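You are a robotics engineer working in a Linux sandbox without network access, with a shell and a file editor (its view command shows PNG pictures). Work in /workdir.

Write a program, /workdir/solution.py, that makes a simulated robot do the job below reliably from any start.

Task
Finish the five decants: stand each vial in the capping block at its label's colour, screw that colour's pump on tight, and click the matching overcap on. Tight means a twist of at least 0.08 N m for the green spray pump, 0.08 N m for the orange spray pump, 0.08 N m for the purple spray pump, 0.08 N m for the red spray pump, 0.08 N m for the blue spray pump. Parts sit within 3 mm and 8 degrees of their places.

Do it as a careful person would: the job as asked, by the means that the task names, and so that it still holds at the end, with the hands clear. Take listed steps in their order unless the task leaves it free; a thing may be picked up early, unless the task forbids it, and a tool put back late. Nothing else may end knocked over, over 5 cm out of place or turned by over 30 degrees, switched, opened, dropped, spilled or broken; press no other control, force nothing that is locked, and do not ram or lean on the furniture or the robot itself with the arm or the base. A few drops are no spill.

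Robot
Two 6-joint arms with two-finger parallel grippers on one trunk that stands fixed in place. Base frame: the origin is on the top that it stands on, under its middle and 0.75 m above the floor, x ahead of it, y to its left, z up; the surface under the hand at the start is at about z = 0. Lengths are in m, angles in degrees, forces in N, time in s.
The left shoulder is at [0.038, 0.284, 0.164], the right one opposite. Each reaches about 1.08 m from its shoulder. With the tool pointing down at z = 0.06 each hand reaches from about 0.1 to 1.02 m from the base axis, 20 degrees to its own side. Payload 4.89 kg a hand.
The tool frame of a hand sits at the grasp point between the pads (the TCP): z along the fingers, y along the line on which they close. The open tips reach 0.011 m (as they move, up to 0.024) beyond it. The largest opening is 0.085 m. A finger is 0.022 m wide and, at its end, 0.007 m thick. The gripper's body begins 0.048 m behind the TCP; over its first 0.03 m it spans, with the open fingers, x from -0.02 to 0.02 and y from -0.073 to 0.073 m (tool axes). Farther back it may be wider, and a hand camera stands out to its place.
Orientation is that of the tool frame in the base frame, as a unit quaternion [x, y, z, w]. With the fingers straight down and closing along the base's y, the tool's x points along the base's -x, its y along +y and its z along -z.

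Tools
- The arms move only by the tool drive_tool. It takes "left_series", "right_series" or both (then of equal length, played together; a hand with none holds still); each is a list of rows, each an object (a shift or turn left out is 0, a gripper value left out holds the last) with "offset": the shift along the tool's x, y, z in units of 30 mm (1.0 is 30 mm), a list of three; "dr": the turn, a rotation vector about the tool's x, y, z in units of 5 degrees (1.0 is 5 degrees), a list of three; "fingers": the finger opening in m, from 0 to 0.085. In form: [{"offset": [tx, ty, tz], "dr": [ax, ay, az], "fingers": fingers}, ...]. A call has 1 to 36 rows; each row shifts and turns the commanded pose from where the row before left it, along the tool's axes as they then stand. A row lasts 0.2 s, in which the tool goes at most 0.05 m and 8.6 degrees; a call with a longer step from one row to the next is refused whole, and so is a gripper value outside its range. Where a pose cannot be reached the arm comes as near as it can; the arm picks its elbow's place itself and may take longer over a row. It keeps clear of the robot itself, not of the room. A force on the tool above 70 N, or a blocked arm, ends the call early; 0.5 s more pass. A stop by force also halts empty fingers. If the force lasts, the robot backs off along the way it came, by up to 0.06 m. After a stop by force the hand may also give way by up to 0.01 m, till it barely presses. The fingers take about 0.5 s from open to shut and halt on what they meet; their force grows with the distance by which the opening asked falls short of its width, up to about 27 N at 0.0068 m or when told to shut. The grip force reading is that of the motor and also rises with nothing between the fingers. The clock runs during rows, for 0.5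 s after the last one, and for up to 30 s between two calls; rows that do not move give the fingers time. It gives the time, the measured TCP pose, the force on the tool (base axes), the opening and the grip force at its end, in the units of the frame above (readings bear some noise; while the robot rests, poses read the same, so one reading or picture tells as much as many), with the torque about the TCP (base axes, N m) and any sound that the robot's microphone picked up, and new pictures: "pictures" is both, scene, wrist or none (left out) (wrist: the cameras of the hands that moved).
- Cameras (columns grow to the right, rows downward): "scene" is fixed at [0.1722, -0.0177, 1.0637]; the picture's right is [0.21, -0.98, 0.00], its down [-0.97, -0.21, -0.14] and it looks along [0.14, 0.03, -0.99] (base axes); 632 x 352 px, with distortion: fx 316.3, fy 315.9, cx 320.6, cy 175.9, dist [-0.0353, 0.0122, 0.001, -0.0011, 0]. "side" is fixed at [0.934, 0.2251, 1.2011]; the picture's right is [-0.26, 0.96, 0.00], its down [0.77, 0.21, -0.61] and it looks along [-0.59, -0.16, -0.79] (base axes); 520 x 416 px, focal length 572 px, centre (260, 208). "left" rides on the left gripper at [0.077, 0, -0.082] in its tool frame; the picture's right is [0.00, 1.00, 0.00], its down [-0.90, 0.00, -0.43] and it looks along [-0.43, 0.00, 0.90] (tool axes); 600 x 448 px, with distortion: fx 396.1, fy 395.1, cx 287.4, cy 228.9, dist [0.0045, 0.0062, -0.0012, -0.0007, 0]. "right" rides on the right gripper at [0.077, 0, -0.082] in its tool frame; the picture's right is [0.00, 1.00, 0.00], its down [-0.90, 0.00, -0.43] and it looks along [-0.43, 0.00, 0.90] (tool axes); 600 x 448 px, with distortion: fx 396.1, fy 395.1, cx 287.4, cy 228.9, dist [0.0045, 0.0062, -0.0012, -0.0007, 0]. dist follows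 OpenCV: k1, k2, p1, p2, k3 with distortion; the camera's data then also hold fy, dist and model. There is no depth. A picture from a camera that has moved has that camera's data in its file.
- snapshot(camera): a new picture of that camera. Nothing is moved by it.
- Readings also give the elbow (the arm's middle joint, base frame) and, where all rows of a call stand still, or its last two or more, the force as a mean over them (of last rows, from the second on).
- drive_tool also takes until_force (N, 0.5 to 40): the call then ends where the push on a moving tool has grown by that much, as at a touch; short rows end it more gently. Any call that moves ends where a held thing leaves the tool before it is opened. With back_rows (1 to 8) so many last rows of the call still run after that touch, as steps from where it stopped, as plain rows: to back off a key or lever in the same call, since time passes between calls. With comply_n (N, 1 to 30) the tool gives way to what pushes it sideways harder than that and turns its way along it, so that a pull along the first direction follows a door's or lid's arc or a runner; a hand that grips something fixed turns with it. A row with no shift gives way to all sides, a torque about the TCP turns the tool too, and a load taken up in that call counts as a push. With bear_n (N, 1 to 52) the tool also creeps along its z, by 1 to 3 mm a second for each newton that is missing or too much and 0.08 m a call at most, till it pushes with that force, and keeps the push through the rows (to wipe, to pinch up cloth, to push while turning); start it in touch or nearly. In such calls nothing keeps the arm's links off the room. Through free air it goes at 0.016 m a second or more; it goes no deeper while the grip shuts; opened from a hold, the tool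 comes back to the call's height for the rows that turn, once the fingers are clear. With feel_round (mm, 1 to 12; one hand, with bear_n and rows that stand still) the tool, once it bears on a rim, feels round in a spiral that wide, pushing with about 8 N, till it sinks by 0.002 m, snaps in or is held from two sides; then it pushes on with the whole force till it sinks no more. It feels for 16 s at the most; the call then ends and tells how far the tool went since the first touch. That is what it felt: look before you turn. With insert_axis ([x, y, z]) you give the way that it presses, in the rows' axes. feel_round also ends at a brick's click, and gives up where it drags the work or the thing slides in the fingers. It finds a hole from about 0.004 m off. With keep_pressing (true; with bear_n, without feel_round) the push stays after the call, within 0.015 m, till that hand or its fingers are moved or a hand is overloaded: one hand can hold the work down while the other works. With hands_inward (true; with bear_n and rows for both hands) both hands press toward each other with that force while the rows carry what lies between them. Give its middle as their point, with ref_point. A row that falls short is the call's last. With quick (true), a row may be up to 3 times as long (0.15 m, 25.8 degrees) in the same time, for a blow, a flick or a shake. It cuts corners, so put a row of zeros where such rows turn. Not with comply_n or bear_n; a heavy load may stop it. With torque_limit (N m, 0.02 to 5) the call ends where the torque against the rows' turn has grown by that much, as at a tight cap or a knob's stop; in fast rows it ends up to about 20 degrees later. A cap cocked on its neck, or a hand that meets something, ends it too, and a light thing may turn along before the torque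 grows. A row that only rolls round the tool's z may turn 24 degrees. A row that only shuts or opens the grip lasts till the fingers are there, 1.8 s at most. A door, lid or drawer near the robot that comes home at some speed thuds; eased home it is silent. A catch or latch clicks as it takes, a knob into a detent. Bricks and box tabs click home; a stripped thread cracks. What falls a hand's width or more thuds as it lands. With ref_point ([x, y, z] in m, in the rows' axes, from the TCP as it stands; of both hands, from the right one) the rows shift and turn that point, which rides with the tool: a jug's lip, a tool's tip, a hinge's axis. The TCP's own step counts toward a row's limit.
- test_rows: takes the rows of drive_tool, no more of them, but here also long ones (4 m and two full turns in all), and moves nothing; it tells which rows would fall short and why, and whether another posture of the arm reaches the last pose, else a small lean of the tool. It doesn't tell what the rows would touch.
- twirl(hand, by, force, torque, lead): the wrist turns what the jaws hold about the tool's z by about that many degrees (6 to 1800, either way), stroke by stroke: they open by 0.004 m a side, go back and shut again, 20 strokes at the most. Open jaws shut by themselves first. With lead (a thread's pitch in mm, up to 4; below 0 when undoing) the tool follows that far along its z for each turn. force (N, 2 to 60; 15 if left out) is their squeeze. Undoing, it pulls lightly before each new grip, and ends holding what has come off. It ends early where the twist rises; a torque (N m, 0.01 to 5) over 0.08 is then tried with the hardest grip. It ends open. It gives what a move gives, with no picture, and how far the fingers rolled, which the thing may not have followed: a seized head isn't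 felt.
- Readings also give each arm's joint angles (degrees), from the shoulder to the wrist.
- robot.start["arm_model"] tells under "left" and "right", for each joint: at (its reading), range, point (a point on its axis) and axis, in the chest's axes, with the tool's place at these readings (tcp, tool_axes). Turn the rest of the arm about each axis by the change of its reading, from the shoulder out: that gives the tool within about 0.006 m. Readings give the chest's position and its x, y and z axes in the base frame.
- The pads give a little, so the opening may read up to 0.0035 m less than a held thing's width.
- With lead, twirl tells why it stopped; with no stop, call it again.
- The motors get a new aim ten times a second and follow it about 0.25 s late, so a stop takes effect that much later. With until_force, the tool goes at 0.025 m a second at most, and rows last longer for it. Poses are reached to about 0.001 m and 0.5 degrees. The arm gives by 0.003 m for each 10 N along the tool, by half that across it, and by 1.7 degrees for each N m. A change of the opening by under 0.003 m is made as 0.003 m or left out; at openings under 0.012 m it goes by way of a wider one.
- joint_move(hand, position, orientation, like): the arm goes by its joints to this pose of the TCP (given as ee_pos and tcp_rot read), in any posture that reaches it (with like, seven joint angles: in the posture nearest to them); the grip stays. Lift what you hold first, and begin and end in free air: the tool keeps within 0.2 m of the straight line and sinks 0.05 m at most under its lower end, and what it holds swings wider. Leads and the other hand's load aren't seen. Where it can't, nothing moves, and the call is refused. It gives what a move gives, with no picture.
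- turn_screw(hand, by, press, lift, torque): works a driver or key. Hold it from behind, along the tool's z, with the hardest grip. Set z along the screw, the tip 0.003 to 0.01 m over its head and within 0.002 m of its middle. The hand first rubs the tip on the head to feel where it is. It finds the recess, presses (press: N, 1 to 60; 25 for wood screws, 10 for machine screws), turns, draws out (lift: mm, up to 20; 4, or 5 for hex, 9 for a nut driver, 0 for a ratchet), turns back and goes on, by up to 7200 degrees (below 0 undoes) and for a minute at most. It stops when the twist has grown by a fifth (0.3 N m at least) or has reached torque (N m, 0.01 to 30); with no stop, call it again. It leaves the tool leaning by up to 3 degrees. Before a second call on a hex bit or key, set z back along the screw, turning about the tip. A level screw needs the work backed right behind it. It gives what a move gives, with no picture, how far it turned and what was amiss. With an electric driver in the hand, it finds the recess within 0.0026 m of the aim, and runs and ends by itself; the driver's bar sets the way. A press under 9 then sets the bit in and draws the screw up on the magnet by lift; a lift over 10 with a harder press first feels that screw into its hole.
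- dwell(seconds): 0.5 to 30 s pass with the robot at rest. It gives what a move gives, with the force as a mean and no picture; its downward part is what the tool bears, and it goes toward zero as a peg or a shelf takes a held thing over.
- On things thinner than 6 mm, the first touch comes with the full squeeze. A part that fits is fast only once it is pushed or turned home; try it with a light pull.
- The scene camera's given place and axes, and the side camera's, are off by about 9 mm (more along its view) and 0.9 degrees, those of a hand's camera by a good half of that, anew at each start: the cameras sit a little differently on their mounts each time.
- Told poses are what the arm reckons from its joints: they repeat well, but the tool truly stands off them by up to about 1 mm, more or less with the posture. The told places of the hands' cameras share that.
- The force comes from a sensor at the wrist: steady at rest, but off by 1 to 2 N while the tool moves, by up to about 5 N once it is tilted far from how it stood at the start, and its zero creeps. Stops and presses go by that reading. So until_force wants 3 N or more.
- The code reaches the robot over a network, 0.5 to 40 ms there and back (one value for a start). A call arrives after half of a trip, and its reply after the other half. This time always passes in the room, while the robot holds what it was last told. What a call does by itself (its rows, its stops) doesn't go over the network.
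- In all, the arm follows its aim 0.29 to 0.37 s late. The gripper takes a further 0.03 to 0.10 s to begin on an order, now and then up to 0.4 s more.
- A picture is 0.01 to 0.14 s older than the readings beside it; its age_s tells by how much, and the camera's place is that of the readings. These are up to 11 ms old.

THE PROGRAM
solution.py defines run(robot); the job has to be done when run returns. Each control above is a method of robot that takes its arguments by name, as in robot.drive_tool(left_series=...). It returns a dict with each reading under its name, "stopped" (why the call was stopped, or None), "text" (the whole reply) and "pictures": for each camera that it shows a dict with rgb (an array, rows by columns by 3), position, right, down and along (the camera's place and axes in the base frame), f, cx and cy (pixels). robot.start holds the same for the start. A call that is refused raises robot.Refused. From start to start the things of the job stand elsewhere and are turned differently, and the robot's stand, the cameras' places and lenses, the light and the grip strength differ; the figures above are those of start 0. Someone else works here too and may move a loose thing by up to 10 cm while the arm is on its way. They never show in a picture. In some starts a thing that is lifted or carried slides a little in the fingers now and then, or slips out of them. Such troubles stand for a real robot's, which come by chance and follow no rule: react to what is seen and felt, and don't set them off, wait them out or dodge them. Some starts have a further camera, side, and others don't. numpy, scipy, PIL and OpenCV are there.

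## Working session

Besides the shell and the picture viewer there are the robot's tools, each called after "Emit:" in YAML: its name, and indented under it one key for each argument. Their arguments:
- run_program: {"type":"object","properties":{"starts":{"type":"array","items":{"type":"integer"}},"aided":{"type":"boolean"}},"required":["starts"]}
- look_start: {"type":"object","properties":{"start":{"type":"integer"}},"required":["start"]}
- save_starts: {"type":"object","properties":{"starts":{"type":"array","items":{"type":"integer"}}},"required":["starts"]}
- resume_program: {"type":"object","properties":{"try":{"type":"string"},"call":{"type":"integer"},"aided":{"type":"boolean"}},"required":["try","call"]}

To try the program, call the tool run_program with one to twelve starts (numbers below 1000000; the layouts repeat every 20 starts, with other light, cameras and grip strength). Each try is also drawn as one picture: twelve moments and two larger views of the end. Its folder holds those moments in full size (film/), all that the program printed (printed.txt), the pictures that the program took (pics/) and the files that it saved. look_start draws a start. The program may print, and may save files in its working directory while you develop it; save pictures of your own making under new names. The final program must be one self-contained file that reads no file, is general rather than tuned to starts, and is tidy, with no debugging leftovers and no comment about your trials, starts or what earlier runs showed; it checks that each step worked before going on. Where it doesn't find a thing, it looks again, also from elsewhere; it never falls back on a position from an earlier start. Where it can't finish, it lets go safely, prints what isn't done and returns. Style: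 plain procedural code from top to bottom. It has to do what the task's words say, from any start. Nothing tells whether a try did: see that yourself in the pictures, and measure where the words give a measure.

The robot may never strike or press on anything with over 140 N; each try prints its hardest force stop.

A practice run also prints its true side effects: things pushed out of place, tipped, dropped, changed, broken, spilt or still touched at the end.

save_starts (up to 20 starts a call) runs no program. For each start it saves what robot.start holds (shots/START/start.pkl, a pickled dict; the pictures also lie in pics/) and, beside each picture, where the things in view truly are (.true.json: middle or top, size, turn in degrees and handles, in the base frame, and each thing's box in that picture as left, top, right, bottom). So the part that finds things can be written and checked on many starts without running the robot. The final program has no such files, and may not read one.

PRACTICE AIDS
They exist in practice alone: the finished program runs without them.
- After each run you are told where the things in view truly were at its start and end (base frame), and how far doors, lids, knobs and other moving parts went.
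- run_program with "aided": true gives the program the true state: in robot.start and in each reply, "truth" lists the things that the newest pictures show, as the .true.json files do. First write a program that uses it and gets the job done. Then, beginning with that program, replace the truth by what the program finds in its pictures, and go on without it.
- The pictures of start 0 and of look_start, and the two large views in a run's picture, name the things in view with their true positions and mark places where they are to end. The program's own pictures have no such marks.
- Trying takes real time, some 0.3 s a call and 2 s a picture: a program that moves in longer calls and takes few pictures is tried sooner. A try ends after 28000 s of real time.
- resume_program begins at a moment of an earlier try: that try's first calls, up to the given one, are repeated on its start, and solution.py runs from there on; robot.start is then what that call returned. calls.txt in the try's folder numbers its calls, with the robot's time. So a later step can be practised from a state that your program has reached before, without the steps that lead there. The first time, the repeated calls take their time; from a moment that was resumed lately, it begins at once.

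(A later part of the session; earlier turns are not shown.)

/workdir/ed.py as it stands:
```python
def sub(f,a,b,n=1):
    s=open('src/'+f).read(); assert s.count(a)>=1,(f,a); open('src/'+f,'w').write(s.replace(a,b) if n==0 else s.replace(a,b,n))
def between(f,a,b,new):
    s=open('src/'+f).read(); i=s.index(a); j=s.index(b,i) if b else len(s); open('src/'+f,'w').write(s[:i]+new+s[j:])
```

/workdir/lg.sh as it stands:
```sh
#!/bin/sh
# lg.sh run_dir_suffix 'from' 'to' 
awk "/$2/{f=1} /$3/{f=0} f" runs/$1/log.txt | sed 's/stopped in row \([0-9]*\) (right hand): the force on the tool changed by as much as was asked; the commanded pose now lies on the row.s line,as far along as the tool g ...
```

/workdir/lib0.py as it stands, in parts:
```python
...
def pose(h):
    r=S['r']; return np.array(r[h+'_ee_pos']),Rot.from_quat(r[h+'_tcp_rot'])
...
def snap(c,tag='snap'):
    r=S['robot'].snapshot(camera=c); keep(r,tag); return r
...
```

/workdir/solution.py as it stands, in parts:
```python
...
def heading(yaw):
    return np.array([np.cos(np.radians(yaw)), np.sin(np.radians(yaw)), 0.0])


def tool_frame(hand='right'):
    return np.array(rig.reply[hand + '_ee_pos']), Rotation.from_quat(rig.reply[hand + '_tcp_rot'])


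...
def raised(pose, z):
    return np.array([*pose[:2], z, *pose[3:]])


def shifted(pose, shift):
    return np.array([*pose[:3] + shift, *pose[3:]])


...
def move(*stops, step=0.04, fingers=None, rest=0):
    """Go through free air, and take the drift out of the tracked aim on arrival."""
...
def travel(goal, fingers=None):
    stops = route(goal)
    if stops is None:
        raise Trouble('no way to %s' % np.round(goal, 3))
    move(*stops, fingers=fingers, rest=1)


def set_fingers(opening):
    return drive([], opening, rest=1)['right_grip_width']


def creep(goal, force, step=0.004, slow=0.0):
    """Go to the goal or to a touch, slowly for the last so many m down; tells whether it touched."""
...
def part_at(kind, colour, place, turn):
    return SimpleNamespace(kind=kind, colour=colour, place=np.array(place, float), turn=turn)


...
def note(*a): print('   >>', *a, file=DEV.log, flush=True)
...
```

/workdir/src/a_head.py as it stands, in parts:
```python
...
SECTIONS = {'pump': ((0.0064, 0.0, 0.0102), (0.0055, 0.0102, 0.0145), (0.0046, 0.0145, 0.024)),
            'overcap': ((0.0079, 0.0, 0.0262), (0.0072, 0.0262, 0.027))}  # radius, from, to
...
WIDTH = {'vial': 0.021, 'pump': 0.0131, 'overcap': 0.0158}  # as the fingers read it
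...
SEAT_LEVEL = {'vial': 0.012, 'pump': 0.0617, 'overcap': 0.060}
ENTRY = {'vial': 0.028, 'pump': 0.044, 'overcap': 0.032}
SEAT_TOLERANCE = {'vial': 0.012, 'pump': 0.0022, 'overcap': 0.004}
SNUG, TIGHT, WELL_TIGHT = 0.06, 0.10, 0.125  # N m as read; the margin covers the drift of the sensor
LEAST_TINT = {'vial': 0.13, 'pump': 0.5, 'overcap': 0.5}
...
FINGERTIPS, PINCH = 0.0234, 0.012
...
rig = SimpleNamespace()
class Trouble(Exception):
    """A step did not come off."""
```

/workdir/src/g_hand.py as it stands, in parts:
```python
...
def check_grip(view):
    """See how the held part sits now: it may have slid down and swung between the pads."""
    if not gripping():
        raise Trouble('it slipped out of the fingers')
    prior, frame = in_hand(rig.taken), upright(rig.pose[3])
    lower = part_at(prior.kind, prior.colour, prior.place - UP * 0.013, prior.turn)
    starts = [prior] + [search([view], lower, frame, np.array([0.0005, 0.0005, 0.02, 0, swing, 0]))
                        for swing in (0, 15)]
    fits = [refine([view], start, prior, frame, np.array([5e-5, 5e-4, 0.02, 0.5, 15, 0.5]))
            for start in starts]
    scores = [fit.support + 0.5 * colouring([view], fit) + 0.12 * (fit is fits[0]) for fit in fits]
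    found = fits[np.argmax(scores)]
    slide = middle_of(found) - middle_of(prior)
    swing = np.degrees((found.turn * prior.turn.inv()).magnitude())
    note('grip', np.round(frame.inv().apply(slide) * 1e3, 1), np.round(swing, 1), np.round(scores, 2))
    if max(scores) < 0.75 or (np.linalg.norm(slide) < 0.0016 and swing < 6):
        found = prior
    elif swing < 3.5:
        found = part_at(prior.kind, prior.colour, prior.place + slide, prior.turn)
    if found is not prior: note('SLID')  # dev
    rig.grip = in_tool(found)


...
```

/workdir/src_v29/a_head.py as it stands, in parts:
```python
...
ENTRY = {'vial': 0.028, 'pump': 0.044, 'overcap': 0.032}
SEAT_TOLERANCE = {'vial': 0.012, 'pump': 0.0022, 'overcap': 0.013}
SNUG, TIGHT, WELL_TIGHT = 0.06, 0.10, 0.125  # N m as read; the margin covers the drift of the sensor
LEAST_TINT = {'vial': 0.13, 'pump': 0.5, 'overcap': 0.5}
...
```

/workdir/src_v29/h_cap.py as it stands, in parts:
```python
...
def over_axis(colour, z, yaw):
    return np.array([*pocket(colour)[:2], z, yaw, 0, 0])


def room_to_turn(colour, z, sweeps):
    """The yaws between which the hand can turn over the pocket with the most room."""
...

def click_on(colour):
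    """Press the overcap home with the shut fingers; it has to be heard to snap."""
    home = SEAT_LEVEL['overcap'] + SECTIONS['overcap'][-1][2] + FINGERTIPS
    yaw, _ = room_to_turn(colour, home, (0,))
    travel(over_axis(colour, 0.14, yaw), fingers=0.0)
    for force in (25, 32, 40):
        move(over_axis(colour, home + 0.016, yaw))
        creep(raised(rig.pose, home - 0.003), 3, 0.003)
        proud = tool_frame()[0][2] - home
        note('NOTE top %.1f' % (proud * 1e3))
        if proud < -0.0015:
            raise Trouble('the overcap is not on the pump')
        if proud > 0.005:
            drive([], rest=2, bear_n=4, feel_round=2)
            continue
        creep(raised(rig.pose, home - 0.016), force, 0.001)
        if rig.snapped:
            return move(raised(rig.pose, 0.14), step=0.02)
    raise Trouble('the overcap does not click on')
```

```bash
cd /workdir && ./lg.sh 030_start128 '===== overcap purple' '===== overcap red' 260 | grep -v -E 'cand|survey|edges' | head -70
```

```text
   >> ===== overcap purple
#622 926s drive  [196.2,-102.4,101.1] yaw=90.4 z=[0.2,-0.1] F=[-0.4,1.0,-0.9] Tz=0.01 w=26.7  
#623 pic hover overcap purple
   >> standing overcap purple [ 197.4 -102.2   20. ] moved [ 0.4  0.2 -0. ] s 0.96 L 0.66
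#624 927s drive  [196.2,-102.3,101.2] yaw=90.4 z=[0.2,-0.1] F=[0.0,1.0,-0.8] Tz=0.01 w=26.7  
#625 930s drive {'until_force': 4} [196.6,-102.1,50.9] yaw=90.4 z=[0.2,-0.1] F=[-0.6,0.8,-0.3] Tz=0.02 w=26.7  
#626 931s drive  [196.6,-102.1,50.9] yaw=90.4 z=[0.2,-0.1] F=[-0.5,0.6,-0.4] Tz=0.01 w=15.6  
#627 pic held overcap purple
   >> standing overcap purple [ 197.1 -102.4   20. ] moved [-0.4 -0.2 -0. ] s 0.70 L 0.87
   >> grasp [-0.3  0.3 -1.1]
#628 933s drive  [196.5,-102.3,82.9] yaw=90.4 z=[0.2,-0.1] F=[-0.5,0.1,-0.7] Tz=-0.01 w=15.6  
#632 939s drive  [197.4,154.4,165.0] yaw=229.5 z=[-0.6,0.1] F=[0.1,0.3,-0.5] Tz=0.01 w=15.6  
#633 pic over overcap purple
   >> block [-0.07 -0.12  0.02 -0.  ]
   >> grip [-0.   0.2 -0.8] 1.4 [1.34 1.22 1.23]
#634 941s drive  [197.6,154.8,143.1] yaw=229.5 z=[-0.1,-0.0] F=[-0.1,1.3,-0.4] Tz=0.02 w=15.6  
   >> aim error [ 0.1 -0.1]
#635 944s drive {'until_force': 3.5} [197.4,154.8,101.2] yaw=229.5 z=[-0.1,-0.0] F=[-0.2,1.3,0.2] Tz=0.01 w=15.6 STOP13 
   >> height 10.3
#636 961s drive {'bear_n': 5,'feel_round': 3,'insert_axis': [-0.0018159527852275837,-0.0008379782125664731,0.9999980000519983]} [198.9,157.3,101.6] yaw=228.8 z=[-0.3,0.1] F=[-0.8,-0.4,4.3] Tz=0.0 w=15.6  ['the right tool went since the first touch: [0.0015,0.0
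#637 962s drive  [198.8,157.2,101.5] yaw=229.8 z=[-0.3,0.1] F=[-0.7,0.5,-0.8] Tz=0.0 w=15.6  
#638 963s drive {'until_force': 3.5} [198.8,157.2,101.3] yaw=229.8 z=[-0.3,0.1] F=[-1.1,-0.1,-0.7] Tz=0.0 w=15.6 STOP2 
   >> height 10.4
#639 980s drive {'bear_n': 5,'feel_round': 3,'insert_axis': [-0.0019441983082274393,-0.0053125418792716855,0.9999839983678336]} [200.9,158.7,101.6] yaw=230.3 z=[-0.6,0.1] F=[-3.7,0.4,5.7] Tz=-0.04 w=15.6  ['the right tool went since the first touch: [0.0021,0.
#640 981s drive  [201.5,158.2,101.8] yaw=229.6 z=[-0.2,-0.1] F=[-1.4,0.1,-0.2] Tz=-0.01 w=15.6  
#641 982s drive {'until_force': 3.5} [201.3,158.3,101.7] yaw=229.6 z=[-0.2,-0.1] F=[-1.3,0.1,-0.1] Tz=0.01 w=15.6 STOP3 
   >> height 10.8
#642 983s drive  [201.5,158.1,133.9] yaw=229.6 z=[-0.2,-0.1] F=[-0.4,0.6,-0.7] Tz=0.0 w=15.6  
#646 985s drive  [198.0,154.4,164.8] yaw=229.5 z=[0.0,0.5] F=[-0.1,0.8,-0.8] Tz=-0.01 w=15.6  
#647 pic over overcap purple
   >> block [ 0.38  0.19  0.03 -0.01]
   >> grip [-0.   0.2 -0.7] 1.8 [1.37 1.24 1.25]
#648 987s drive  [197.7,154.6,142.9] yaw=229.5 z=[0.0,0.5] F=[-1.0,1.6,0.1] Tz=0.01 w=15.6  
   >> aim error [-0.1 -0.5]
#649 990s drive {'until_force': 3.5} [197.8,155.1,101.5] yaw=229.5 z=[0.0,0.5] F=[-0.3,0.5,0.3] Tz=0.0 w=15.6 STOP12 
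   >> height 10.6
#650 1007s drive {'bear_n': 5,'feel_round': 3,'insert_axis': [0.006983685734141963,-0.0055877485513151914,0.999960001799919]} [198.7,157.8,101.5] yaw=229.9 z=[0.0,0.5] F=[-2.5,-0.7,3.5] Tz=0.02 w=15.6  ['the right tool went since the first touch: [0.0007,0.002
#651 1008s drive  [198.6,157.8,101.4] yaw=229.8 z=[0.3,0.5] F=[-1.0,0.7,-1.6] Tz=0.0 w=15.6  
#652 1009s drive {'until_force': 3.5} [198.6,157.8,101.2] yaw=229.8 z=[0.3,0.5] F=[-1.5,0.4,-1.0] Tz=-0.01 w=15.6 STOP2 
   >> height 10.3
#653 1026s drive {'bear_n': 5,'feel_round': 3,'insert_axis': [0.009782831540680959,-0.0020741763049859246,0.9999499957496388]} [199.0,160.0,101.7] yaw=230.7 z=[0.1,0.3] F=[-0.4,-2.8,6.1] Tz=-0.01 w=15.6  ['the right tool went since the first touch: [0.0,0.0021
#654 1027s drive  [198.9,160.5,102.0] yaw=229.7 z=[0.2,0.2] F=[-1.7,-0.5,0.6] Tz=0.01 w=15.6  
#655 1028s drive {'until_force': 3.5} [198.8,160.4,102.0] yaw=229.7 z=[0.2,0.2] F=[-1.8,1.0,-0.1] Tz=0.01 w=15.6 STOP3 
   >> height 11.1
#656 1029s drive  [198.7,160.2,134.1] yaw=229.7 z=[0.2,0.2] F=[-0.3,-0.2,-1.2] Tz=-0.01 w=15.6  
#660 1031s drive  [198.2,154.6,164.7] yaw=229.7 z=[-0.1,0.6] F=[-0.6,1.2,-0.9] Tz=0.01 w=15.6  
#661 pic over overcap purple
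   >> block [-0.29  0.1  -0.01  0.01]
   >> grip [-0.   0.1 -0.7] 2.0 [1.34 1.24 1.2 ]
#662 1033s drive  [197.3,154.7,142.5] yaw=229.7 z=[-0.3,0.6] F=[-0.2,1.0,-0.9] Tz=0.01 w=15.6  
   >> aim error [-0.3 -0.5]
#663 1036s drive {'until_force': 3.5} [197.6,155.2,104.4] yaw=229.7 z=[-0.1,0.6] F=[-0.7,0.6,-0.7] Tz=0.01 w=15.6 STOP11 
   >> height 13.5
#664 1053s drive {'bear_n': 5,'feel_round': 3,'insert_axis': [0.0060195681004929546,-0.00823761979831344,0.9999479518554663]} [196.6,153.8,101.3] yaw=229.0 z=[0.3,0.4] F=[1.8,0.0,4.9] Tz=0.0 w=15.6  ['the right tool went since the first touch: [-0.0011,-0.0016
#665 1054s drive  [195.6,153.1,101.8] yaw=229.9 z=[0.0,0.5] F=[0.2,0.6,0.6] Tz=-0.03 w=15.6  
#666 1055s drive {'until_force': 3.5} [196.2,153.8,101.5] yaw=229.9 z=[-0.1,0.5] F=[-0.4,0.8,0.6] Tz=-0.01 w=15.6 STOP2 
   >> height 10.6
#667 1072s drive {'bear_n': 5,'feel_round': 3,'insert_axis': [0.005186110417187109,-0.006407194604046965,0.9999660254808893]} [194.9,154.6,101.8] yaw=228.2 z=[0.1,0.3] F=[1.0,0.2,4.1] Tz=0.0 w=15.6  ['the right tool went since the first touch: [-0.0011,0.0002,
#668 1073s drive  [194.1,154.7,101.8] yaw=229.0 z=[0.2,0.4] F=[-0.7,0.3,0.6] Tz=-0.01 w=15.6  
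#669 1074s drive {'until_force': 3.5} [194.7,155.2,101.8] yaw=229.1 z=[0.2,0.2] F=[0.2,0.3,-0.4] Tz=0.01 w=15.6 STOP2 
   >> height 10.9
#670 1076s drive  [193.6,154.3,133.9] yaw=229.1 z=[0.1,0.3] F=[0.3,1.4,-0.9] Tz=0.0 w=15.6  
   >> TROUBLE it does not go in
#672 1081s drive  [196.5,-101.9,164.8] yaw=90.3 z=[0.0,-0.2] F=[-0.6,1.4,-0.6] Tz=-0.01 w=15.6  
#673 pic 
   >> grip [-0.  -0.2  0.1] 0.9 [1.25 1.15 1.15]
#674 1083s drive  [196.7,-101.9,103.1] yaw=90.3 z=[0.1,-0.2] F=[-0.7,1.3,-0.7] Tz=-0.01 w=15.6  
   >> aim error [-0.2 -0. ]
#675 1088s drive {'until_force': 3.5} [196.9,-102.2,50.5] yaw=90.3 z=[0.0,-0.2] F=[-0.6,0.6,-0.2] Tz=0.01 w=15.6 STOP20 
   >> height -0.4
```

```bash
cd /workdir && cp -r src src_v30 && python - <<'E'
from ed import *
sub('a_head.py',"'overcap': 0.004}\nSNUG","'overcap': 0.013}\nSNUG")
sub('g_hand.py',"+ 0.12 * (fit is fits[0])","+ 0.3 * (fit is fits[0])")
sub('g_hand.py',"if max(scores) < 0.75 or","if max(scores) < 1 or")
between('h_cap.py','def click_on',None,'''def rattle(colour, yaw):
    """Nudge an overcap that has caught on the pump's collar to and fro, so that it drops."""
    move(over_axis(colour, 0.14, yaw), fingers=WIDTH['overcap'] + 0.006, rest=3)
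    around = over_axis(colour, SEAT_LEVEL['overcap'] + 0.030, yaw)
    creep(around, 4)
    for side in (1, -1, 1, 0):
        creep(raised(shifted(around, heading(yaw + 90) * side * 0.0045), rig.pose[2]), 4, 0.001)


def click_on(colour):
    """Press the overcap home with the shut fingers; it has to be heard to snap."""
    home = SEAT_LEVEL['overcap'] + SECTIONS['overcap'][-1][2] + FINGERTIPS
    yaws = room_to_turn(colour, home - 0.02, (90, 45, 0))
    for yaw, force in zip(yaws * 3, (25, 25, 32, 32, 40, 40)):
        travel(over_axis(colour, 0.14, yaw))
        set_fingers(0.0)
        move(over_axis(colour, home + 0.016, yaw))
        creep(raised(rig.pose, home - 0.003), 3, 0.003)
        proud = tool_frame()[0][2] - home
        note('NOTE top %.1f' % (proud * 1e3))
        if proud < -0.0015:
            raise Trouble('the overcap is not on the pump')
        if proud > 0.005:
            rattle(colour, yaw)
        else:
            creep(raised(rig.pose, home - 0.016), force, 0.001)
        move(raised(rig.pose, 0.14), step=0.02)
        if rig.snapped:
            return
    raise Trouble('the overcap does not click on')
''')
s=open('src/z_main.py').read()
open('src/z_caps.py','w').write(s+'''

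_lower = lower_into
_rng = np.random.default_rng(1)
def lower_into(goal):
    if goal.kind == 'overcap':
        off = heading(_rng.uniform(0, 360)) * 0.0011
        note('off', np.round(off * 1e3, 1))
        goal = part_at(goal.kind, goal.colour, goal.place + off, goal.turn)
    return _lower(goal)
''')
E
./build.sh z_caps && wc -l solution.py
```

```text
1195 solution.py
```

Emit:
run_program:
  starts: [112,113,116,119,121,124,128,130]

```text
start 112: the program ran to its end; ended at 934 s after 691 calls; force stops 0; side effects: none; picture: runs/031_start112/film.png
truly, at the start (base frame, m): capping block middle [0.215, 0.102, 0.016], turned 32.0 degrees; citrus decant vial middle [0.242, 0.384, 0.034], turned -84.0 degrees; amber decant vial middle [0.203, 0.298, 0.034], turned -84.0 degrees; violet decant vial middle [0.254, 0.277, 0.034], turned -84.0 degrees; cedar decant vial middle [0.248, 0.33, 0.034], turned -84.0 degrees; marine decant vial middle [0.198, 0.352, 0.034], turned -84.0 degrees; green spray pump middle [0.258, -0.141, 0.036], turned -64.0 degrees; green overcap middle [0.23, -0.196, 0.034], turned -64.0 degrees; orange spray pump middle [0.291, -0.207, 0.036], turned -64.0 degrees; orange overcap middle [0.181, -0.097, 0.034], turned -64.0 degrees; purple spray pump middle [0.226, -0.075, 0.036], turned -64.0 degrees; purple overcap middle [0.246, -0.229, 0.034], turned -64.0 degrees; red spray pump middle [0.275, -0.174, 0.036], turned -64.0 degrees; red overcap middle [0.197, -0.13, 0.034], turned -64.0 degrees; blue spray pump middle [0.242, -0.108, 0.036], turned -64.0 degrees; blue overcap middle [0.214, -0.163, 0.034], turned -64.0 degrees
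truly, at the end (base frame, m): capping block middle [0.216, 0.1, 0.016], turned 32.0 degrees; citrus decant vial middle [0.143, 0.054, 0.04], turned -150.0 degrees; amber decant vial middle [0.18, 0.077, 0.04], turned -148.0 degrees; violet decant vial middle [0.216, 0.1, 0.04], turned -150.0 degrees; cedar decant vial middle [0.252, 0.123, 0.04], turned -148.0 degrees; marine decant vial middle [0.289, 0.146, 0.04], turned -151.0 degrees; green spray pump middle [0.143, 0.054, 0.056], turned -74.0 degrees; green overcap middle [0.143, 0.054, 0.073], turned 65.0 degrees; orange spray pump middle [0.18, 0.077, 0.056], turned 25.0 degrees; orange overcap middle [0.18, 0.077, 0.073], turned -64.0 degrees; purple spray pump middle [0.216, 0.1, 0.056], turned -82.0 degrees; purple overcap middle [0.216, 0.1, 0.073], turned 66.0 degrees; red spray pump middle [0.252, 0.123, 0.056], turned -26.0 degrees; red overcap middle [0.252, 0.123, 0.073], turned -71.0 degrees; blue spray pump middle [0.289, 0.146, 0.056], turned -101.0 degrees; blue overcap middle [0.289, 0.146, 0.073], turned -65.0 degrees
All five decants are finished.

start 113: the program ran to its end; ended at 1006 s after 745 calls; force stops 0; side effects: none; picture: runs/031_start113/film.png
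truly, at the start (base frame, m): capping block middle [0.22, 0.138, 0.016], turned -73.0 degrees; citrus decant vial middle [0.316, 0.414, 0.034], turned -107.0 degrees; amber decant vial middle [0.246, 0.351, 0.034], turned -107.0 degrees; violet decant vial middle [0.283, 0.31, 0.034], turned -107.0 degrees; cedar decant vial middle [0.3, 0.362, 0.034], turned -107.0 degrees; marine decant vial middle [0.262, 0.402, 0.034], turned -107.0 degrees; green spray pump middle [0.253, -0.106, 0.036], turned -95.0 degrees; green overcap middle [0.201, -0.139, 0.034], turned -95.0 degrees; orange spray pump middle [0.247, -0.18, 0.036], turned -95.0 degrees; orange overcap middle [0.21, -0.028, 0.034], turned -95.0 degrees; purple spray pump middle [0.26, -0.033, 0.036], turned -95.0 degrees; purple overcap middle [0.197, -0.176, 0.034], turned -95.0 degrees; red spray pump middle [0.25, -0.143, 0.036], turned -95.0 degrees; red overcap middle [0.207, -0.065, 0.034], turned -95.0 degrees; blue spray pump middle [0.257, -0.069, 0.036], turned -95.0 degrees; blue overcap middle [0.204, -0.102, 0.034], turned -95.0 degrees
truly, at the end (base frame, m): capping block middle [0.218, 0.135, 0.016], turned -73.0 degrees; citrus decant vial middle [0.193, 0.217, 0.04], turned -166.0 degrees; amber decant vial middle [0.205, 0.176, 0.04], turned -75.0 degrees; violet decant vial middle [0.218, 0.135, 0.04], turned -76.0 degrees; cedar decant vial middle [0.23, 0.094, 0.04], turned -76.0 degrees; marine decant vial middle [0.243, 0.053, 0.04], turned -73.0 degrees; green spray pump middle [0.193, 0.217, 0.056], turned -69.0 degrees; green overcap middle [0.193, 0.217, 0.073], turned 18.0 degrees; orange spray pump middle [0.205, 0.176, 0.056], turned 56.0 degrees; orange overcap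 middle [0.205, 0.176, 0.073], turned -100.0 degrees; purple spray pump middle [0.218, 0.135, 0.056], turned -83.0 degrees; purple overcap middle [0.218, 0.135, 0.073], turned 70.0 degrees; red spray pump middle [0.23, 0.094, 0.056], turned 44.0 degrees; red overcap middle [0.23, 0.094, 0.073], turned -108.0 degrees; blue spray pump middle [0.243, 0.053, 0.056], turned -96.0 degrees; blue overcap middle [0.243, 0.053, 0.073], turned -70.0 degrees
orange vial: it does not go in
All five decants are finished.

start 116: the program ran to its end; ended at 965 s after 703 calls; force stops 0; side effects: none; picture: runs/031_start116/film.png
truly, at the start (base frame, m): capping block middle [0.241, 0.077, 0.016], turned -125.0 degrees; citrus decant vial middle [0.298, 0.37, 0.034], turned -80.0 degrees; amber decant vial middle [0.265, 0.282, 0.034], turned -80.0 degrees; violet decant vial middle [0.317, 0.264, 0.034], turned -80.0 degrees; cedar decant vial middle [0.307, 0.317, 0.034], turned -80.0 degrees; marine decant vial middle [0.255, 0.335, 0.034], turned -80.0 degrees; green spray pump middle [0.322, -0.163, 0.036], turned -88.0 degrees; green overcap middle [0.274, -0.201, 0.034], turned -88.0 degrees; orange spray pump middle [0.325, -0.237, 0.036], turned -88.0 degrees; orange overcap middle [0.27, -0.09, 0.034], turned -88.0 degrees; purple spray pump middle [0.32, -0.089, 0.036], turned -88.0 degrees; purple overcap middle [0.275, -0.238, 0.034], turned -88.0 degrees; red spray pump middle [0.324, -0.2, 0.036], turned -88.0 degrees; red overcap middle [0.271, -0.127, 0.034], turned -88.0 degrees; blue spray pump middle [0.321, -0.126, 0.036], turned -88.0 degrees; blue overcap middle [0.272, -0.164, 0.034], turned -88.0 degrees
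truly, at the end (base frame, m): capping block middle [0.242, 0.073, 0.016], turned -123.0 degrees; citrus decant vial middle [0.288, 0.145, 0.04], turned -123.0 degrees; amber decant vial middle [0.265, 0.109, 0.04], turned -36.0 degrees; violet decant vial middle [0.242, 0.073, 0.04], turned -33.0 degrees; cedar decant vial middle [0.218, 0.037, 0.04], turned -35.0 degrees; marine decant vial middle [0.195, 0.001, 0.04], turned -126.0 degrees; green spray pump middle [0.288, 0.145, 0.056], turned -26.0 degrees; green overcap middle [0.288, 0.145, 0.073], turned 13.0 degrees; orange spray pump middle [0.265, 0.109, 0.056], turned 72.0 degrees; orange overcap middle [0.265, 0.109, 0.073], turned -87.0 degrees; purple spray pump middle [0.242, 0.073, 0.056], turned -20.0 degrees; purple overcap middle [0.242, 0.073, 0.073], turned 67.0 degrees; red spray pump middle [0.218, 0.037, 0.056], turned -33.0 degrees; red overcap middle [0.218, 0.037, 0.073], turned -101.0 degrees; blue spray pump middle [0.195, 0.001, 0.056], turned -43.0 degrees; blue overcap middle [0.195, 0.001, 0.073], turned -72.0 degrees
All five decants are finished.

start 119: the program ran to its end; ended at 906 s after 690 calls; force stops 0; side effects: none; picture: runs/031_start119/film.png
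truly, at the start (base frame, m): capping block middle [0.216, 0.038, 0.016], turned -180.0 degrees; citrus decant vial middle [0.277, 0.248, 0.034], turned -123.0 degrees; amber decant vial middle [0.193, 0.206, 0.034], turned -123.0 degrees; violet decant vial middle [0.218, 0.158, 0.034], turned -123.0 degrees; cedar decant vial middle [0.248, 0.203, 0.034], turned -123.0 degrees; marine decant vial middle [0.222, 0.252, 0.034], turned -123.0 degrees; green spray pump middle [0.313, -0.111, 0.036], turned -80.0 degrees; green overcap middle [0.269, -0.156, 0.034], turned -80.0 degrees; orange spray pump middle [0.325, -0.184, 0.036], turned -80.0 degrees; orange overcap middle [0.251, -0.046, 0.034], turned -80.0 degrees; purple spray pump middle [0.3, -0.038, 0.036], turned -80.0 degrees; purple overcap middle [0.275, -0.192, 0.034], turned -80.0 degrees; red spray pump middle [0.319, -0.147, 0.036], turned -80.0 degrees; red overcap middle [0.257, -0.083, 0.034], turned -80.0 degrees; blue spray pump middle [0.306, -0.074, 0.036], turned -80.0 degrees; blue overcap middle [0.263, -0.119, 0.034], turned -80.0 degrees
truly, at the end (base frame, m): capping block middle [0.216, 0.039, 0.016], turned -180.0 degrees; citrus decant vial middle [0.302, 0.039, 0.04], turned 178.0 degrees; amber decant vial middle [0.259, 0.039, 0.04], turned 178.0 degrees; violet decant vial middle [0.216, 0.038, 0.04], turned -180.0 degrees; cedar decant vial middle [0.173, 0.038, 0.04], turned 178.0 degrees; marine decant vial middle [0.13, 0.038, 0.04], turned 179.0 degrees; green spray pump middle [0.302, 0.039, 0.056], turned -12.0 degrees; green overcap middle [0.302, 0.039, 0.073], turned 21.0 degrees; orange spray pump middle [0.259, 0.039, 0.056], turned 76.0 degrees; orange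 overcap middle [0.259, 0.039, 0.073], turned -100.0 degrees; purple spray pump middle [0.216, 0.038, 0.056], turned 22.0 degrees; purple overcap middle [0.216, 0.038, 0.073], turned 60.0 degrees; red spray pump middle [0.173, 0.038, 0.056], turned -14.0 degrees; red overcap middle [0.173, 0.038, 0.073], turned -97.0 degrees; blue spray pump middle [0.13, 0.038, 0.056], turned -41.0 degrees; blue overcap middle [0.13, 0.038, 0.073], turned -70.0 degrees
All five decants are finished.

start 121: the program ran to its end; ended at 840 s after 678 calls; force stops 0; side effects: none; picture: runs/031_start121/film.png
truly, at the start (base frame, m): capping block middle [0.193, 0.03, 0.016], turned -28.0 degrees; citrus decant vial middle [0.316, 0.367, 0.034], turned -90.0 degrees; amber decant vial middle [0.269, 0.286, 0.034], turned -90.0 degrees; violet decant vial middle [0.317, 0.259, 0.034], turned -90.0 degrees; cedar decant vial middle [0.317, 0.313, 0.034], turned -90.0 degrees; marine decant vial middle [0.269, 0.34, 0.034], turned -90.0 degrees; green spray pump middle [0.256, -0.161, 0.036], turned -90.0 degrees; green overcap middle [0.206, -0.198, 0.034], turned -90.0 degrees; orange spray pump middle [0.256, -0.235, 0.036], turned -90.0 degrees; orange overcap middle [0.206, -0.087, 0.034], turned -90.0 degrees; purple spray pump middle [0.256, -0.087, 0.036], turned -90.0 degrees; purple overcap middle [0.206, -0.235, 0.034], turned -90.0 degrees; red spray pump middle [0.256, -0.198, 0.036], turned -90.0 degrees; red overcap middle [0.206, -0.124, 0.034], turned -90.0 degrees; blue spray pump middle [0.256, -0.124, 0.036], turned -90.0 degrees; blue overcap middle [0.206, -0.161, 0.034], turned -90.0 degrees
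truly, at the end (base frame, m): capping block middle [0.194, 0.029, 0.016], turned -29.0 degrees; citrus decant vial middle [0.119, 0.071, 0.04], turned -121.0 degrees; amber decant vial middle [0.157, 0.05, 0.04], turned 150.0 degrees; violet decant vial middle [0.195, 0.029, 0.04], turned -119.0 degrees; cedar decant vial middle [0.232, 0.009, 0.04], turned -121.0 degrees; marine decant vial middle [0.27, -0.012, 0.04], turned 149.0 degrees; green spray pump middle [0.119, 0.071, 0.056], turned -68.0 degrees; green overcap middle [0.119, 0.071, 0.073], turned 19.0 degrees; orange spray pump middle [0.157, 0.05, 0.056], turned 76.0 degrees; orange overcap middle [0.157, 0.05, 0.073], turned -70.0 degrees; purple spray pump middle [0.195, 0.029, 0.056], turned -80.0 degrees; purple overcap middle [0.195, 0.029, 0.073], turned 78.0 degrees; red spray pump middle [0.232, 0.009, 0.056], turned 38.0 degrees; red overcap middle [0.232, 0.009, 0.073], turned -81.0 degrees; blue spray pump middle [0.27, -0.012, 0.056], turned -81.0 degrees; blue overcap middle [0.27, -0.012, 0.073], turned -77.0 degrees
All five decants are finished.

start 124: the program ran to its end; ended at 884 s after 674 calls; force stops 0; side effects: none; picture: runs/031_start124/film.png
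truly, at the start (base frame, m): capping block middle [0.202, 0.043, 0.016], turned -148.0 degrees; citrus decant vial middle [0.309, 0.392, 0.028], turned -170.0 degrees; amber decant vial middle [0.197, 0.267, 0.034], turned -96.0 degrees; violet decant vial middle [0.242, 0.235, 0.034], turned -96.0 degrees; cedar decant vial middle [0.248, 0.289, 0.034], turned -96.0 degrees; marine decant vial middle [0.203, 0.321, 0.034], turned -96.0 degrees; green spray pump middle [0.259, -0.159, 0.036], turned -92.0 degrees; green overcap middle [0.207, -0.195, 0.034], turned -92.0 degrees; orange spray pump middle [0.256, -0.233, 0.036], turned -92.0 degrees; orange overcap middle [0.211, -0.084, 0.034], turned -92.0 degrees; purple spray pump middle [0.261, -0.086, 0.036], turned -92.0 degrees; purple overcap middle [0.206, -0.232, 0.034], turned -92.0 degrees; red spray pump middle [0.257, -0.196, 0.036], turned -92.0 degrees; red overcap middle [0.21, -0.121, 0.034], turned -92.0 degrees; blue spray pump middle [0.26, -0.123, 0.036], turned -92.0 degrees; blue overcap middle [0.209, -0.158, 0.034], turned -92.0 degrees
truly, at the end (base frame, m): capping block middle [0.202, 0.043, 0.016], turned -148.0 degrees; citrus decant vial middle [0.275, 0.088, 0.04], turned 119.0 degrees; amber decant vial middle [0.239, 0.065, 0.04], turned -151.0 degrees; violet decant vial middle [0.202, 0.043, 0.04], turned -151.0 degrees; cedar decant vial middle [0.166, 0.02, 0.04], turned -148.0 degrees; marine decant vial middle [0.129, -0.003, 0.04], turned -148.0 degrees; green spray pump middle [0.275, 0.088, 0.056], turned -69.0 degrees; green overcap middle [0.275, 0.088, 0.073], turned 24.0 degrees; orange spray pump middle [0.239, 0.065, 0.056], turned 64.0 degrees; orange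 overcap middle [0.239, 0.065, 0.073], turned -85.0 degrees; purple spray pump middle [0.202, 0.043, 0.056], turned -87.0 degrees; purple overcap middle [0.202, 0.043, 0.073], turned 68.0 degrees; red spray pump middle [0.166, 0.02, 0.056], turned 38.0 degrees; red overcap middle [0.166, 0.02, 0.073], turned -87.0 degrees; blue spray pump middle [0.129, -0.003, 0.056], turned -82.0 degrees; blue overcap middle [0.129, -0.003, 0.073], turned -68.0 degrees
All five decants are finished.

start 128: the program ran to its end; ended at 829 s after 652 calls; force stops 0; side effects: none; picture: runs/031_start128/film.png
truly, at the start (base frame, m): capping block middle [0.197, 0.156, 0.016], turned -160.0 degrees; citrus decant vial middle [0.28, 0.428, 0.034], turned -71.0 degrees; amber decant vial middle [0.261, 0.336, 0.034], turned -71.0 degrees; violet decant vial middle [0.316, 0.326, 0.034], turned -71.0 degrees; cedar decant vial middle [0.298, 0.377, 0.034], turned -71.0 degrees; marine decant vial middle [0.244, 0.387, 0.034], turned -71.0 degrees; green spray pump middle [0.26, -0.038, 0.036], turned -100.0 degrees; green overcap middle [0.204, -0.065, 0.034], turned -100.0 degrees; orange spray pump middle [0.246, -0.111, 0.036], turned -100.0 degrees; orange overcap middle [0.224, 0.044, 0.034], turned -100.0 degrees; purple spray pump middle [0.273, 0.035, 0.036], turned -100.0 degrees; purple overcap middle [0.197, -0.102, 0.034], turned -100.0 degrees; red spray pump middle [0.253, -0.074, 0.036], turned -100.0 degrees; red overcap middle [0.217, 0.007, 0.034], turned -100.0 degrees; blue spray pump middle [0.266, -0.002, 0.036], turned -100.0 degrees; blue overcap middle [0.21, -0.029, 0.034], turned -100.0 degrees
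truly, at the end (base frame, m): capping block middle [0.196, 0.155, 0.016], turned -161.0 degrees; citrus decant vial middle [0.278, 0.182, 0.04], turned -162.0 degrees; amber decant vial middle [0.237, 0.169, 0.04], turned -164.0 degrees; violet decant vial middle [0.196, 0.155, 0.04], turned -74.0 degrees; cedar decant vial middle [0.156, 0.141, 0.04], turned -74.0 degrees; marine decant vial middle [0.115, 0.127, 0.04], turned -164.0 degrees; green spray pump middle [0.278, 0.182, 0.056], turned -89.0 degrees; green overcap middle [0.278, 0.182, 0.073], turned -2.0 degrees; orange spray pump middle [0.237, 0.169, 0.056], turned 35.0 degrees; orange overcap middle [0.237, 0.169, 0.073], turned -108.0 degrees; purple spray pump middle [0.196, 0.155, 0.056], turned -107.0 degrees; purple overcap middle [0.196, 0.155, 0.073], turned 49.0 degrees; red spray pump middle [0.156, 0.141, 0.056], turned 10.0 degrees; red overcap middle [0.156, 0.141, 0.073], turned -108.0 degrees; blue spray pump middle [0.115, 0.127, 0.056], turned -106.0 degrees; blue overcap middle [0.115, 0.127, 0.073], turned -109.0 degrees
All five decants are finished.

start 130: the program ran to its end; ended at 916 s after 798 calls; force stops 0; side effects: none; picture: runs/031_start130/film.png
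truly, at the start (base frame, m): capping block middle [0.247, 0.015, 0.016], turned -127.0 degrees; citrus decant vial middle [0.218, 0.313, 0.034], turned -72.0 degrees; amber decant vial middle [0.198, 0.221, 0.034], turned -72.0 degrees; violet decant vial middle [0.252, 0.21, 0.034], turned -72.0 degrees; cedar decant vial middle [0.235, 0.261, 0.034], turned -72.0 degrees; marine decant vial middle [0.181, 0.272, 0.034], turned -72.0 degrees; green spray pump middle [0.259, -0.214, 0.036], turned -92.0 degrees; green overcap middle [0.208, -0.249, 0.034], turned -92.0 degrees; orange spray pump middle [0.256, -0.288, 0.036], turned -92.0 degrees; orange overcap middle [0.212, -0.138, 0.034], turned -92.0 degrees; purple spray pump middle [0.262, -0.14, 0.036], turned -92.0 degrees; purple overcap middle [0.206, -0.286, 0.034], turned -92.0 degrees; red spray pump middle [0.258, -0.251, 0.036], turned -92.0 degrees; red overcap middle [0.21, -0.175, 0.034], turned -92.0 degrees; blue spray pump middle [0.26, -0.177, 0.036], turned -92.0 degrees; blue overcap middle [0.209, -0.212, 0.034], turned -92.0 degrees
truly, at the end (base frame, m): capping block middle [0.248, 0.012, 0.016], turned -127.0 degrees; citrus decant vial middle [0.3, 0.081, 0.04], turned 141.0 degrees; amber decant vial middle [0.274, 0.046, 0.04], turned -38.0 degrees; violet decant vial middle [0.249, 0.012, 0.04], turned -39.0 degrees; cedar decant vial middle [0.223, -0.022, 0.04], turned -38.0 degrees; marine decant vial middle [0.197, -0.057, 0.04], turned -130.0 degrees; green spray pump middle [0.3, 0.081, 0.056], turned -125.0 degrees; green overcap middle [0.3, 0.081, 0.073], turned -27.0 degrees; orange spray pump middle [0.274, 0.046, 0.056], turned 47.0 degrees; orange overcap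 middle [0.274, 0.046, 0.073], turned -109.0 degrees; purple spray pump middle [0.249, 0.012, 0.056], turned -89.0 degrees; purple overcap middle [0.249, 0.012, 0.073], turned -67.0 degrees; red spray pump middle [0.223, -0.022, 0.056], turned 27.0 degrees; red overcap middle [0.223, -0.022, 0.073], turned -100.0 degrees; blue spray pump middle [0.197, -0.057, 0.056], turned -91.0 degrees; blue overcap middle [0.197, -0.057, 0.073], turned -92.0 degrees
All five decants are finished.
```

```bash
cd /workdir && python rep.py 31 | cut -c1-330
```

```text
## runs/031_start112
 Vg: h20 FEEL h6 | Vo: h19 FEEL h6 | Vp: h20 FEEL h6 | Vr: h18 FEEL h6 | Vb: h19 FEEL h6
 Pg: h-1 r9:0.15 t382 | Po: h-1 r5:0.13 t371 | Pp: h4 FEEL h-2 r3:0.13 t358 | Pr: h-1 r4:0.14 t364 | Pb: h-1 r7:0.13 t376
 Og: h0 | Oo: h10 top10.8 | Op: h10 | Or: h24 FEEL h24 FEEL h24 h0 | Ob: h10 <real time 704 cpu 63>
## runs/031_start113
 Vg: h6 | Vo: h33 FEEL h22 FEEL h16 B[-1.3, -0.5, 0.0, -0.4] h32 FEEL h21 FEEL h14 h32 FEEL h18 FEEL h13 <TROUBLE it does not go in> SLID [ 0. 0. -15.] 5.7 [0.54 1.11 1.11] h-3 B[-0.1, -1.5, -0.1, -0.1] h19 FEEL h6 | Vp: h20 FEEL h6 | Vr: h6 | Vb: SLID [ 0. 0.1 -15.8] 11.6 [0.4 1.11 1.41] h16 FEEL h-4
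 Pg: h-0 r2:0.13 t357 | Po: h0 r6:0.13 t369 | Pp: h-0 r3:0.13 t359 | Pr: h4 FEEL h-1 r2:0.13 t356 | Pb: h-1 r6:0.14 t372
 Og: h10 | Oo: h10 top11.2 | Op: h10 | Or: h10 | Ob: h11 tint 1.29 top11.1 <real time 776 cpu 64>
## runs/031_start116
 Vg: h19 FEEL h5 | Vo: h19 FEEL h6 | Vp: h20 FEEL h6 | Vr: h19 FEEL h6 B[1.3, -2.5, -0.2, 2.0] | Vb: h7
 Pg: h-1 r5:0.15 t367 | Po: h5 FEEL h-1 r9:0.14 t384 | Pp: h4 FEEL h-2 r3:0.13 t364 | Pr: h-1 r5:0.14 t370 | Pb: h-1 r9:0.13 t379
 Og: h14 FEEL h11 | Oo: h9 top10.9 | Op: h10 top10.9 | Or: h10 top10.9 | Ob: h10 <real time 920 cpu 57>
## runs/031_start119
 Vg: h6 | Vo: h19 FEEL h7 | Vp: h6 | Vr: h6 | Vb: h7
 Pg: h-0 r7:0.14 t380 | Po: h4 FEEL h-1 r9:0.14 t381 | Pp: h5 FEEL h-1 r7:0.14 t378 | Pr: h-0 r8:0.13 t382 | Pb: h-0 r8:0.13 t378
 Og: h10 top11.0 | Oo: h0 | Op: h14 FEEL h10 | Or: h10 | Ob: h10 tint 1.35 top11.1 <real time 799 cpu 59>
## runs/031_start121
 Vg: h6 | Vo: h6 | Vp: h6 | Vr: h7 | Vb: h20 FEEL h5
 Pg: h0 r8:0.14 t376 | Po: h-0 r9:0.13 t382 | Pp: h5 FEEL h0 r4:0.13 t358 | Pr: h5 FEEL h-1 r3:0.13 t359 | Pb: h5 FEEL h0 r3:0.14 t357
 Og: h11 | Oo: h11 top11.3 | Op: h11 top11.3 | Or: h11 | Ob: h11 <real time 626 cpu 58>
## runs/031_start124
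 Vg: h7 | Vo: h7 | Vp: h6 | Vr: h6 | Vb: h6
 Pg: h0 r7:0.13 t375 | Po: h5 FEEL h-1 r5:0.14 t364 | Pp: h0 r4:0.14 t363 | Pr: h5 FEEL h-1 r4:0.13 t362 | Pb: h5 FEEL h-2 r3:0.13 t361
 Og: h11 | Oo: h10 | Op: h10 | Or: h14 FEEL h11 top11.2 | Ob: h11 tint 1.34 top11.2 <real time 852 cpu 58>
## runs/031_start128
 Vg: h19 FEEL h7 | Vo: h20 FEEL h6 | Vp: h19 FEEL h6 B[-1.7, -0.6, 0.2, -0.6] | Vr: h6 | Vb: h11
 Pg: h12 FEEL h-1 r3:0.13 t363 | Po: h12 FEEL h-1 r3:0.13 t357 | Pp: h4 FEEL h-1 r3:0.14 t356 | Pr: h-0 r4:0.14 t360 | Pb: h-0 r3:0.14 t358
 Og: h23 FEEL h10 | Oo: h10 | Op: h10 | Or: h10 | Ob: h10 <real time 834 cpu 61>
## runs/031_start130
 Vg: h19 FEEL h6 | Vo: h19 FEEL h6 | Vp: h12 | Vr: h5 | Vb: h18 FEEL h6 B[0.8, -1.9, -0.2, 0.8]
 Pg: h-0 r6:0.14 t373 | Po: h5 FEEL h-2 r8:0.14 t381 | Pp: h5 FEEL h-0 r4:0.13 t365 | Pr: h5 FEEL h-2 r7:0.14 t370 | Pb: h5 FEEL h-0 r5:0.13 t365
 Og: h10 | Oo: h10 top10.7 | Op: sta(s0.40,L0.40) sta(s0.35,L0.54) SLID [ 0. 0.4 -5.4] 6.9 [1.18 1.2 1.19] h6 | Or: h10 top10.9 | Ob: h11 <real time 889 cpu 61>
```

```bash
cd /workdir && ./lg.sh 031_start113 '===== vial orange' '===== vial purple' 170 | grep -E 'pic|grip|height|stand|grasp' | grep -v survey; echo; ./lg.sh 031_start130 '===== overcap purple' '===== overcap red' 170 | grep -E 'pic|grip|height|stand|grasp|top'
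```

```text
#96 pic hover vial orange
   >> standing vial orange [245.6 350.4   6. ] moved [-0.7 -0.3 -0. ] s 0.96 L 0.66
#100 pic held vial orange
   >> standing vial orange [244.8 350.8   5.9] moved [-0.8  0.3 -0. ] s 0.75 L 0.58
   >> grasp [0.2 0.3 0. ]
#106 pic over vial orange
   >> grip [  0.    0.1 -15. ] 10.7 [0.23 0.38 0.54]
   >> height 32.8
   >> height 21.7
   >> height 16.2
#120 pic over vial orange
   >> grip [  0.    0.2 -14.7] 10.1 [0.3  0.3  0.57]
   >> height 32.4
   >> height 21.2
   >> height 14.1
#134 pic over vial orange
   >> grip [  0.    0.2 -14.3] 0.1 [0.35 0.55 0.51]
   >> height 31.8
   >> height 17.6
   >> height 12.7
#146 pic 
   >> grip [  0.   0. -15.] 5.7 [0.54 1.11 1.11]
   >> height -2.9
#171 pic hover vial orange
   >> standing vial orange [245.2 349.2   5.9] moved [-0.7 -0.3 -0. ] s 0.93 L 0.66
#175 pic held vial orange
   >> standing vial orange [244.4 349.6   5.9] moved [-0.8  0.4 -0. ] s 0.79 L 0.60
   >> grasp [-0.2  0.6  0.2]
#181 pic over vial orange
   >> grip [-0.   0.   0.5] 1.6 [1.46 1.16 1.08]
   >> height 18.6
   >> height 6.0
#194 pic after vial orange

#682 pic hover overcap purple
   >> standing overcap purple [ 210.6 -284.4   20. ] moved [3.9 1.8 0. ] s 0.40 L 0.40
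#686 pic held overcap purple
   >> standing overcap purple [ 209.5 -284.1   20. ] moved [-1.1  0.3  0. ] s 0.35 L 0.54
   >> grasp [-0.1  1.1  0.3]
#692 pic over overcap purple
   >> grip [ 0.   0.4 -5.4] 6.9 [1.18 1.2  1.19]
   >> height 5.5
#702 pic after overcap purple
   >> NOTE top 1.2
```

```bash
cd /workdir && python off.py 3 1 - 31.113:106,146,181 31.130:682,686,692
```

```text
(no output)
```

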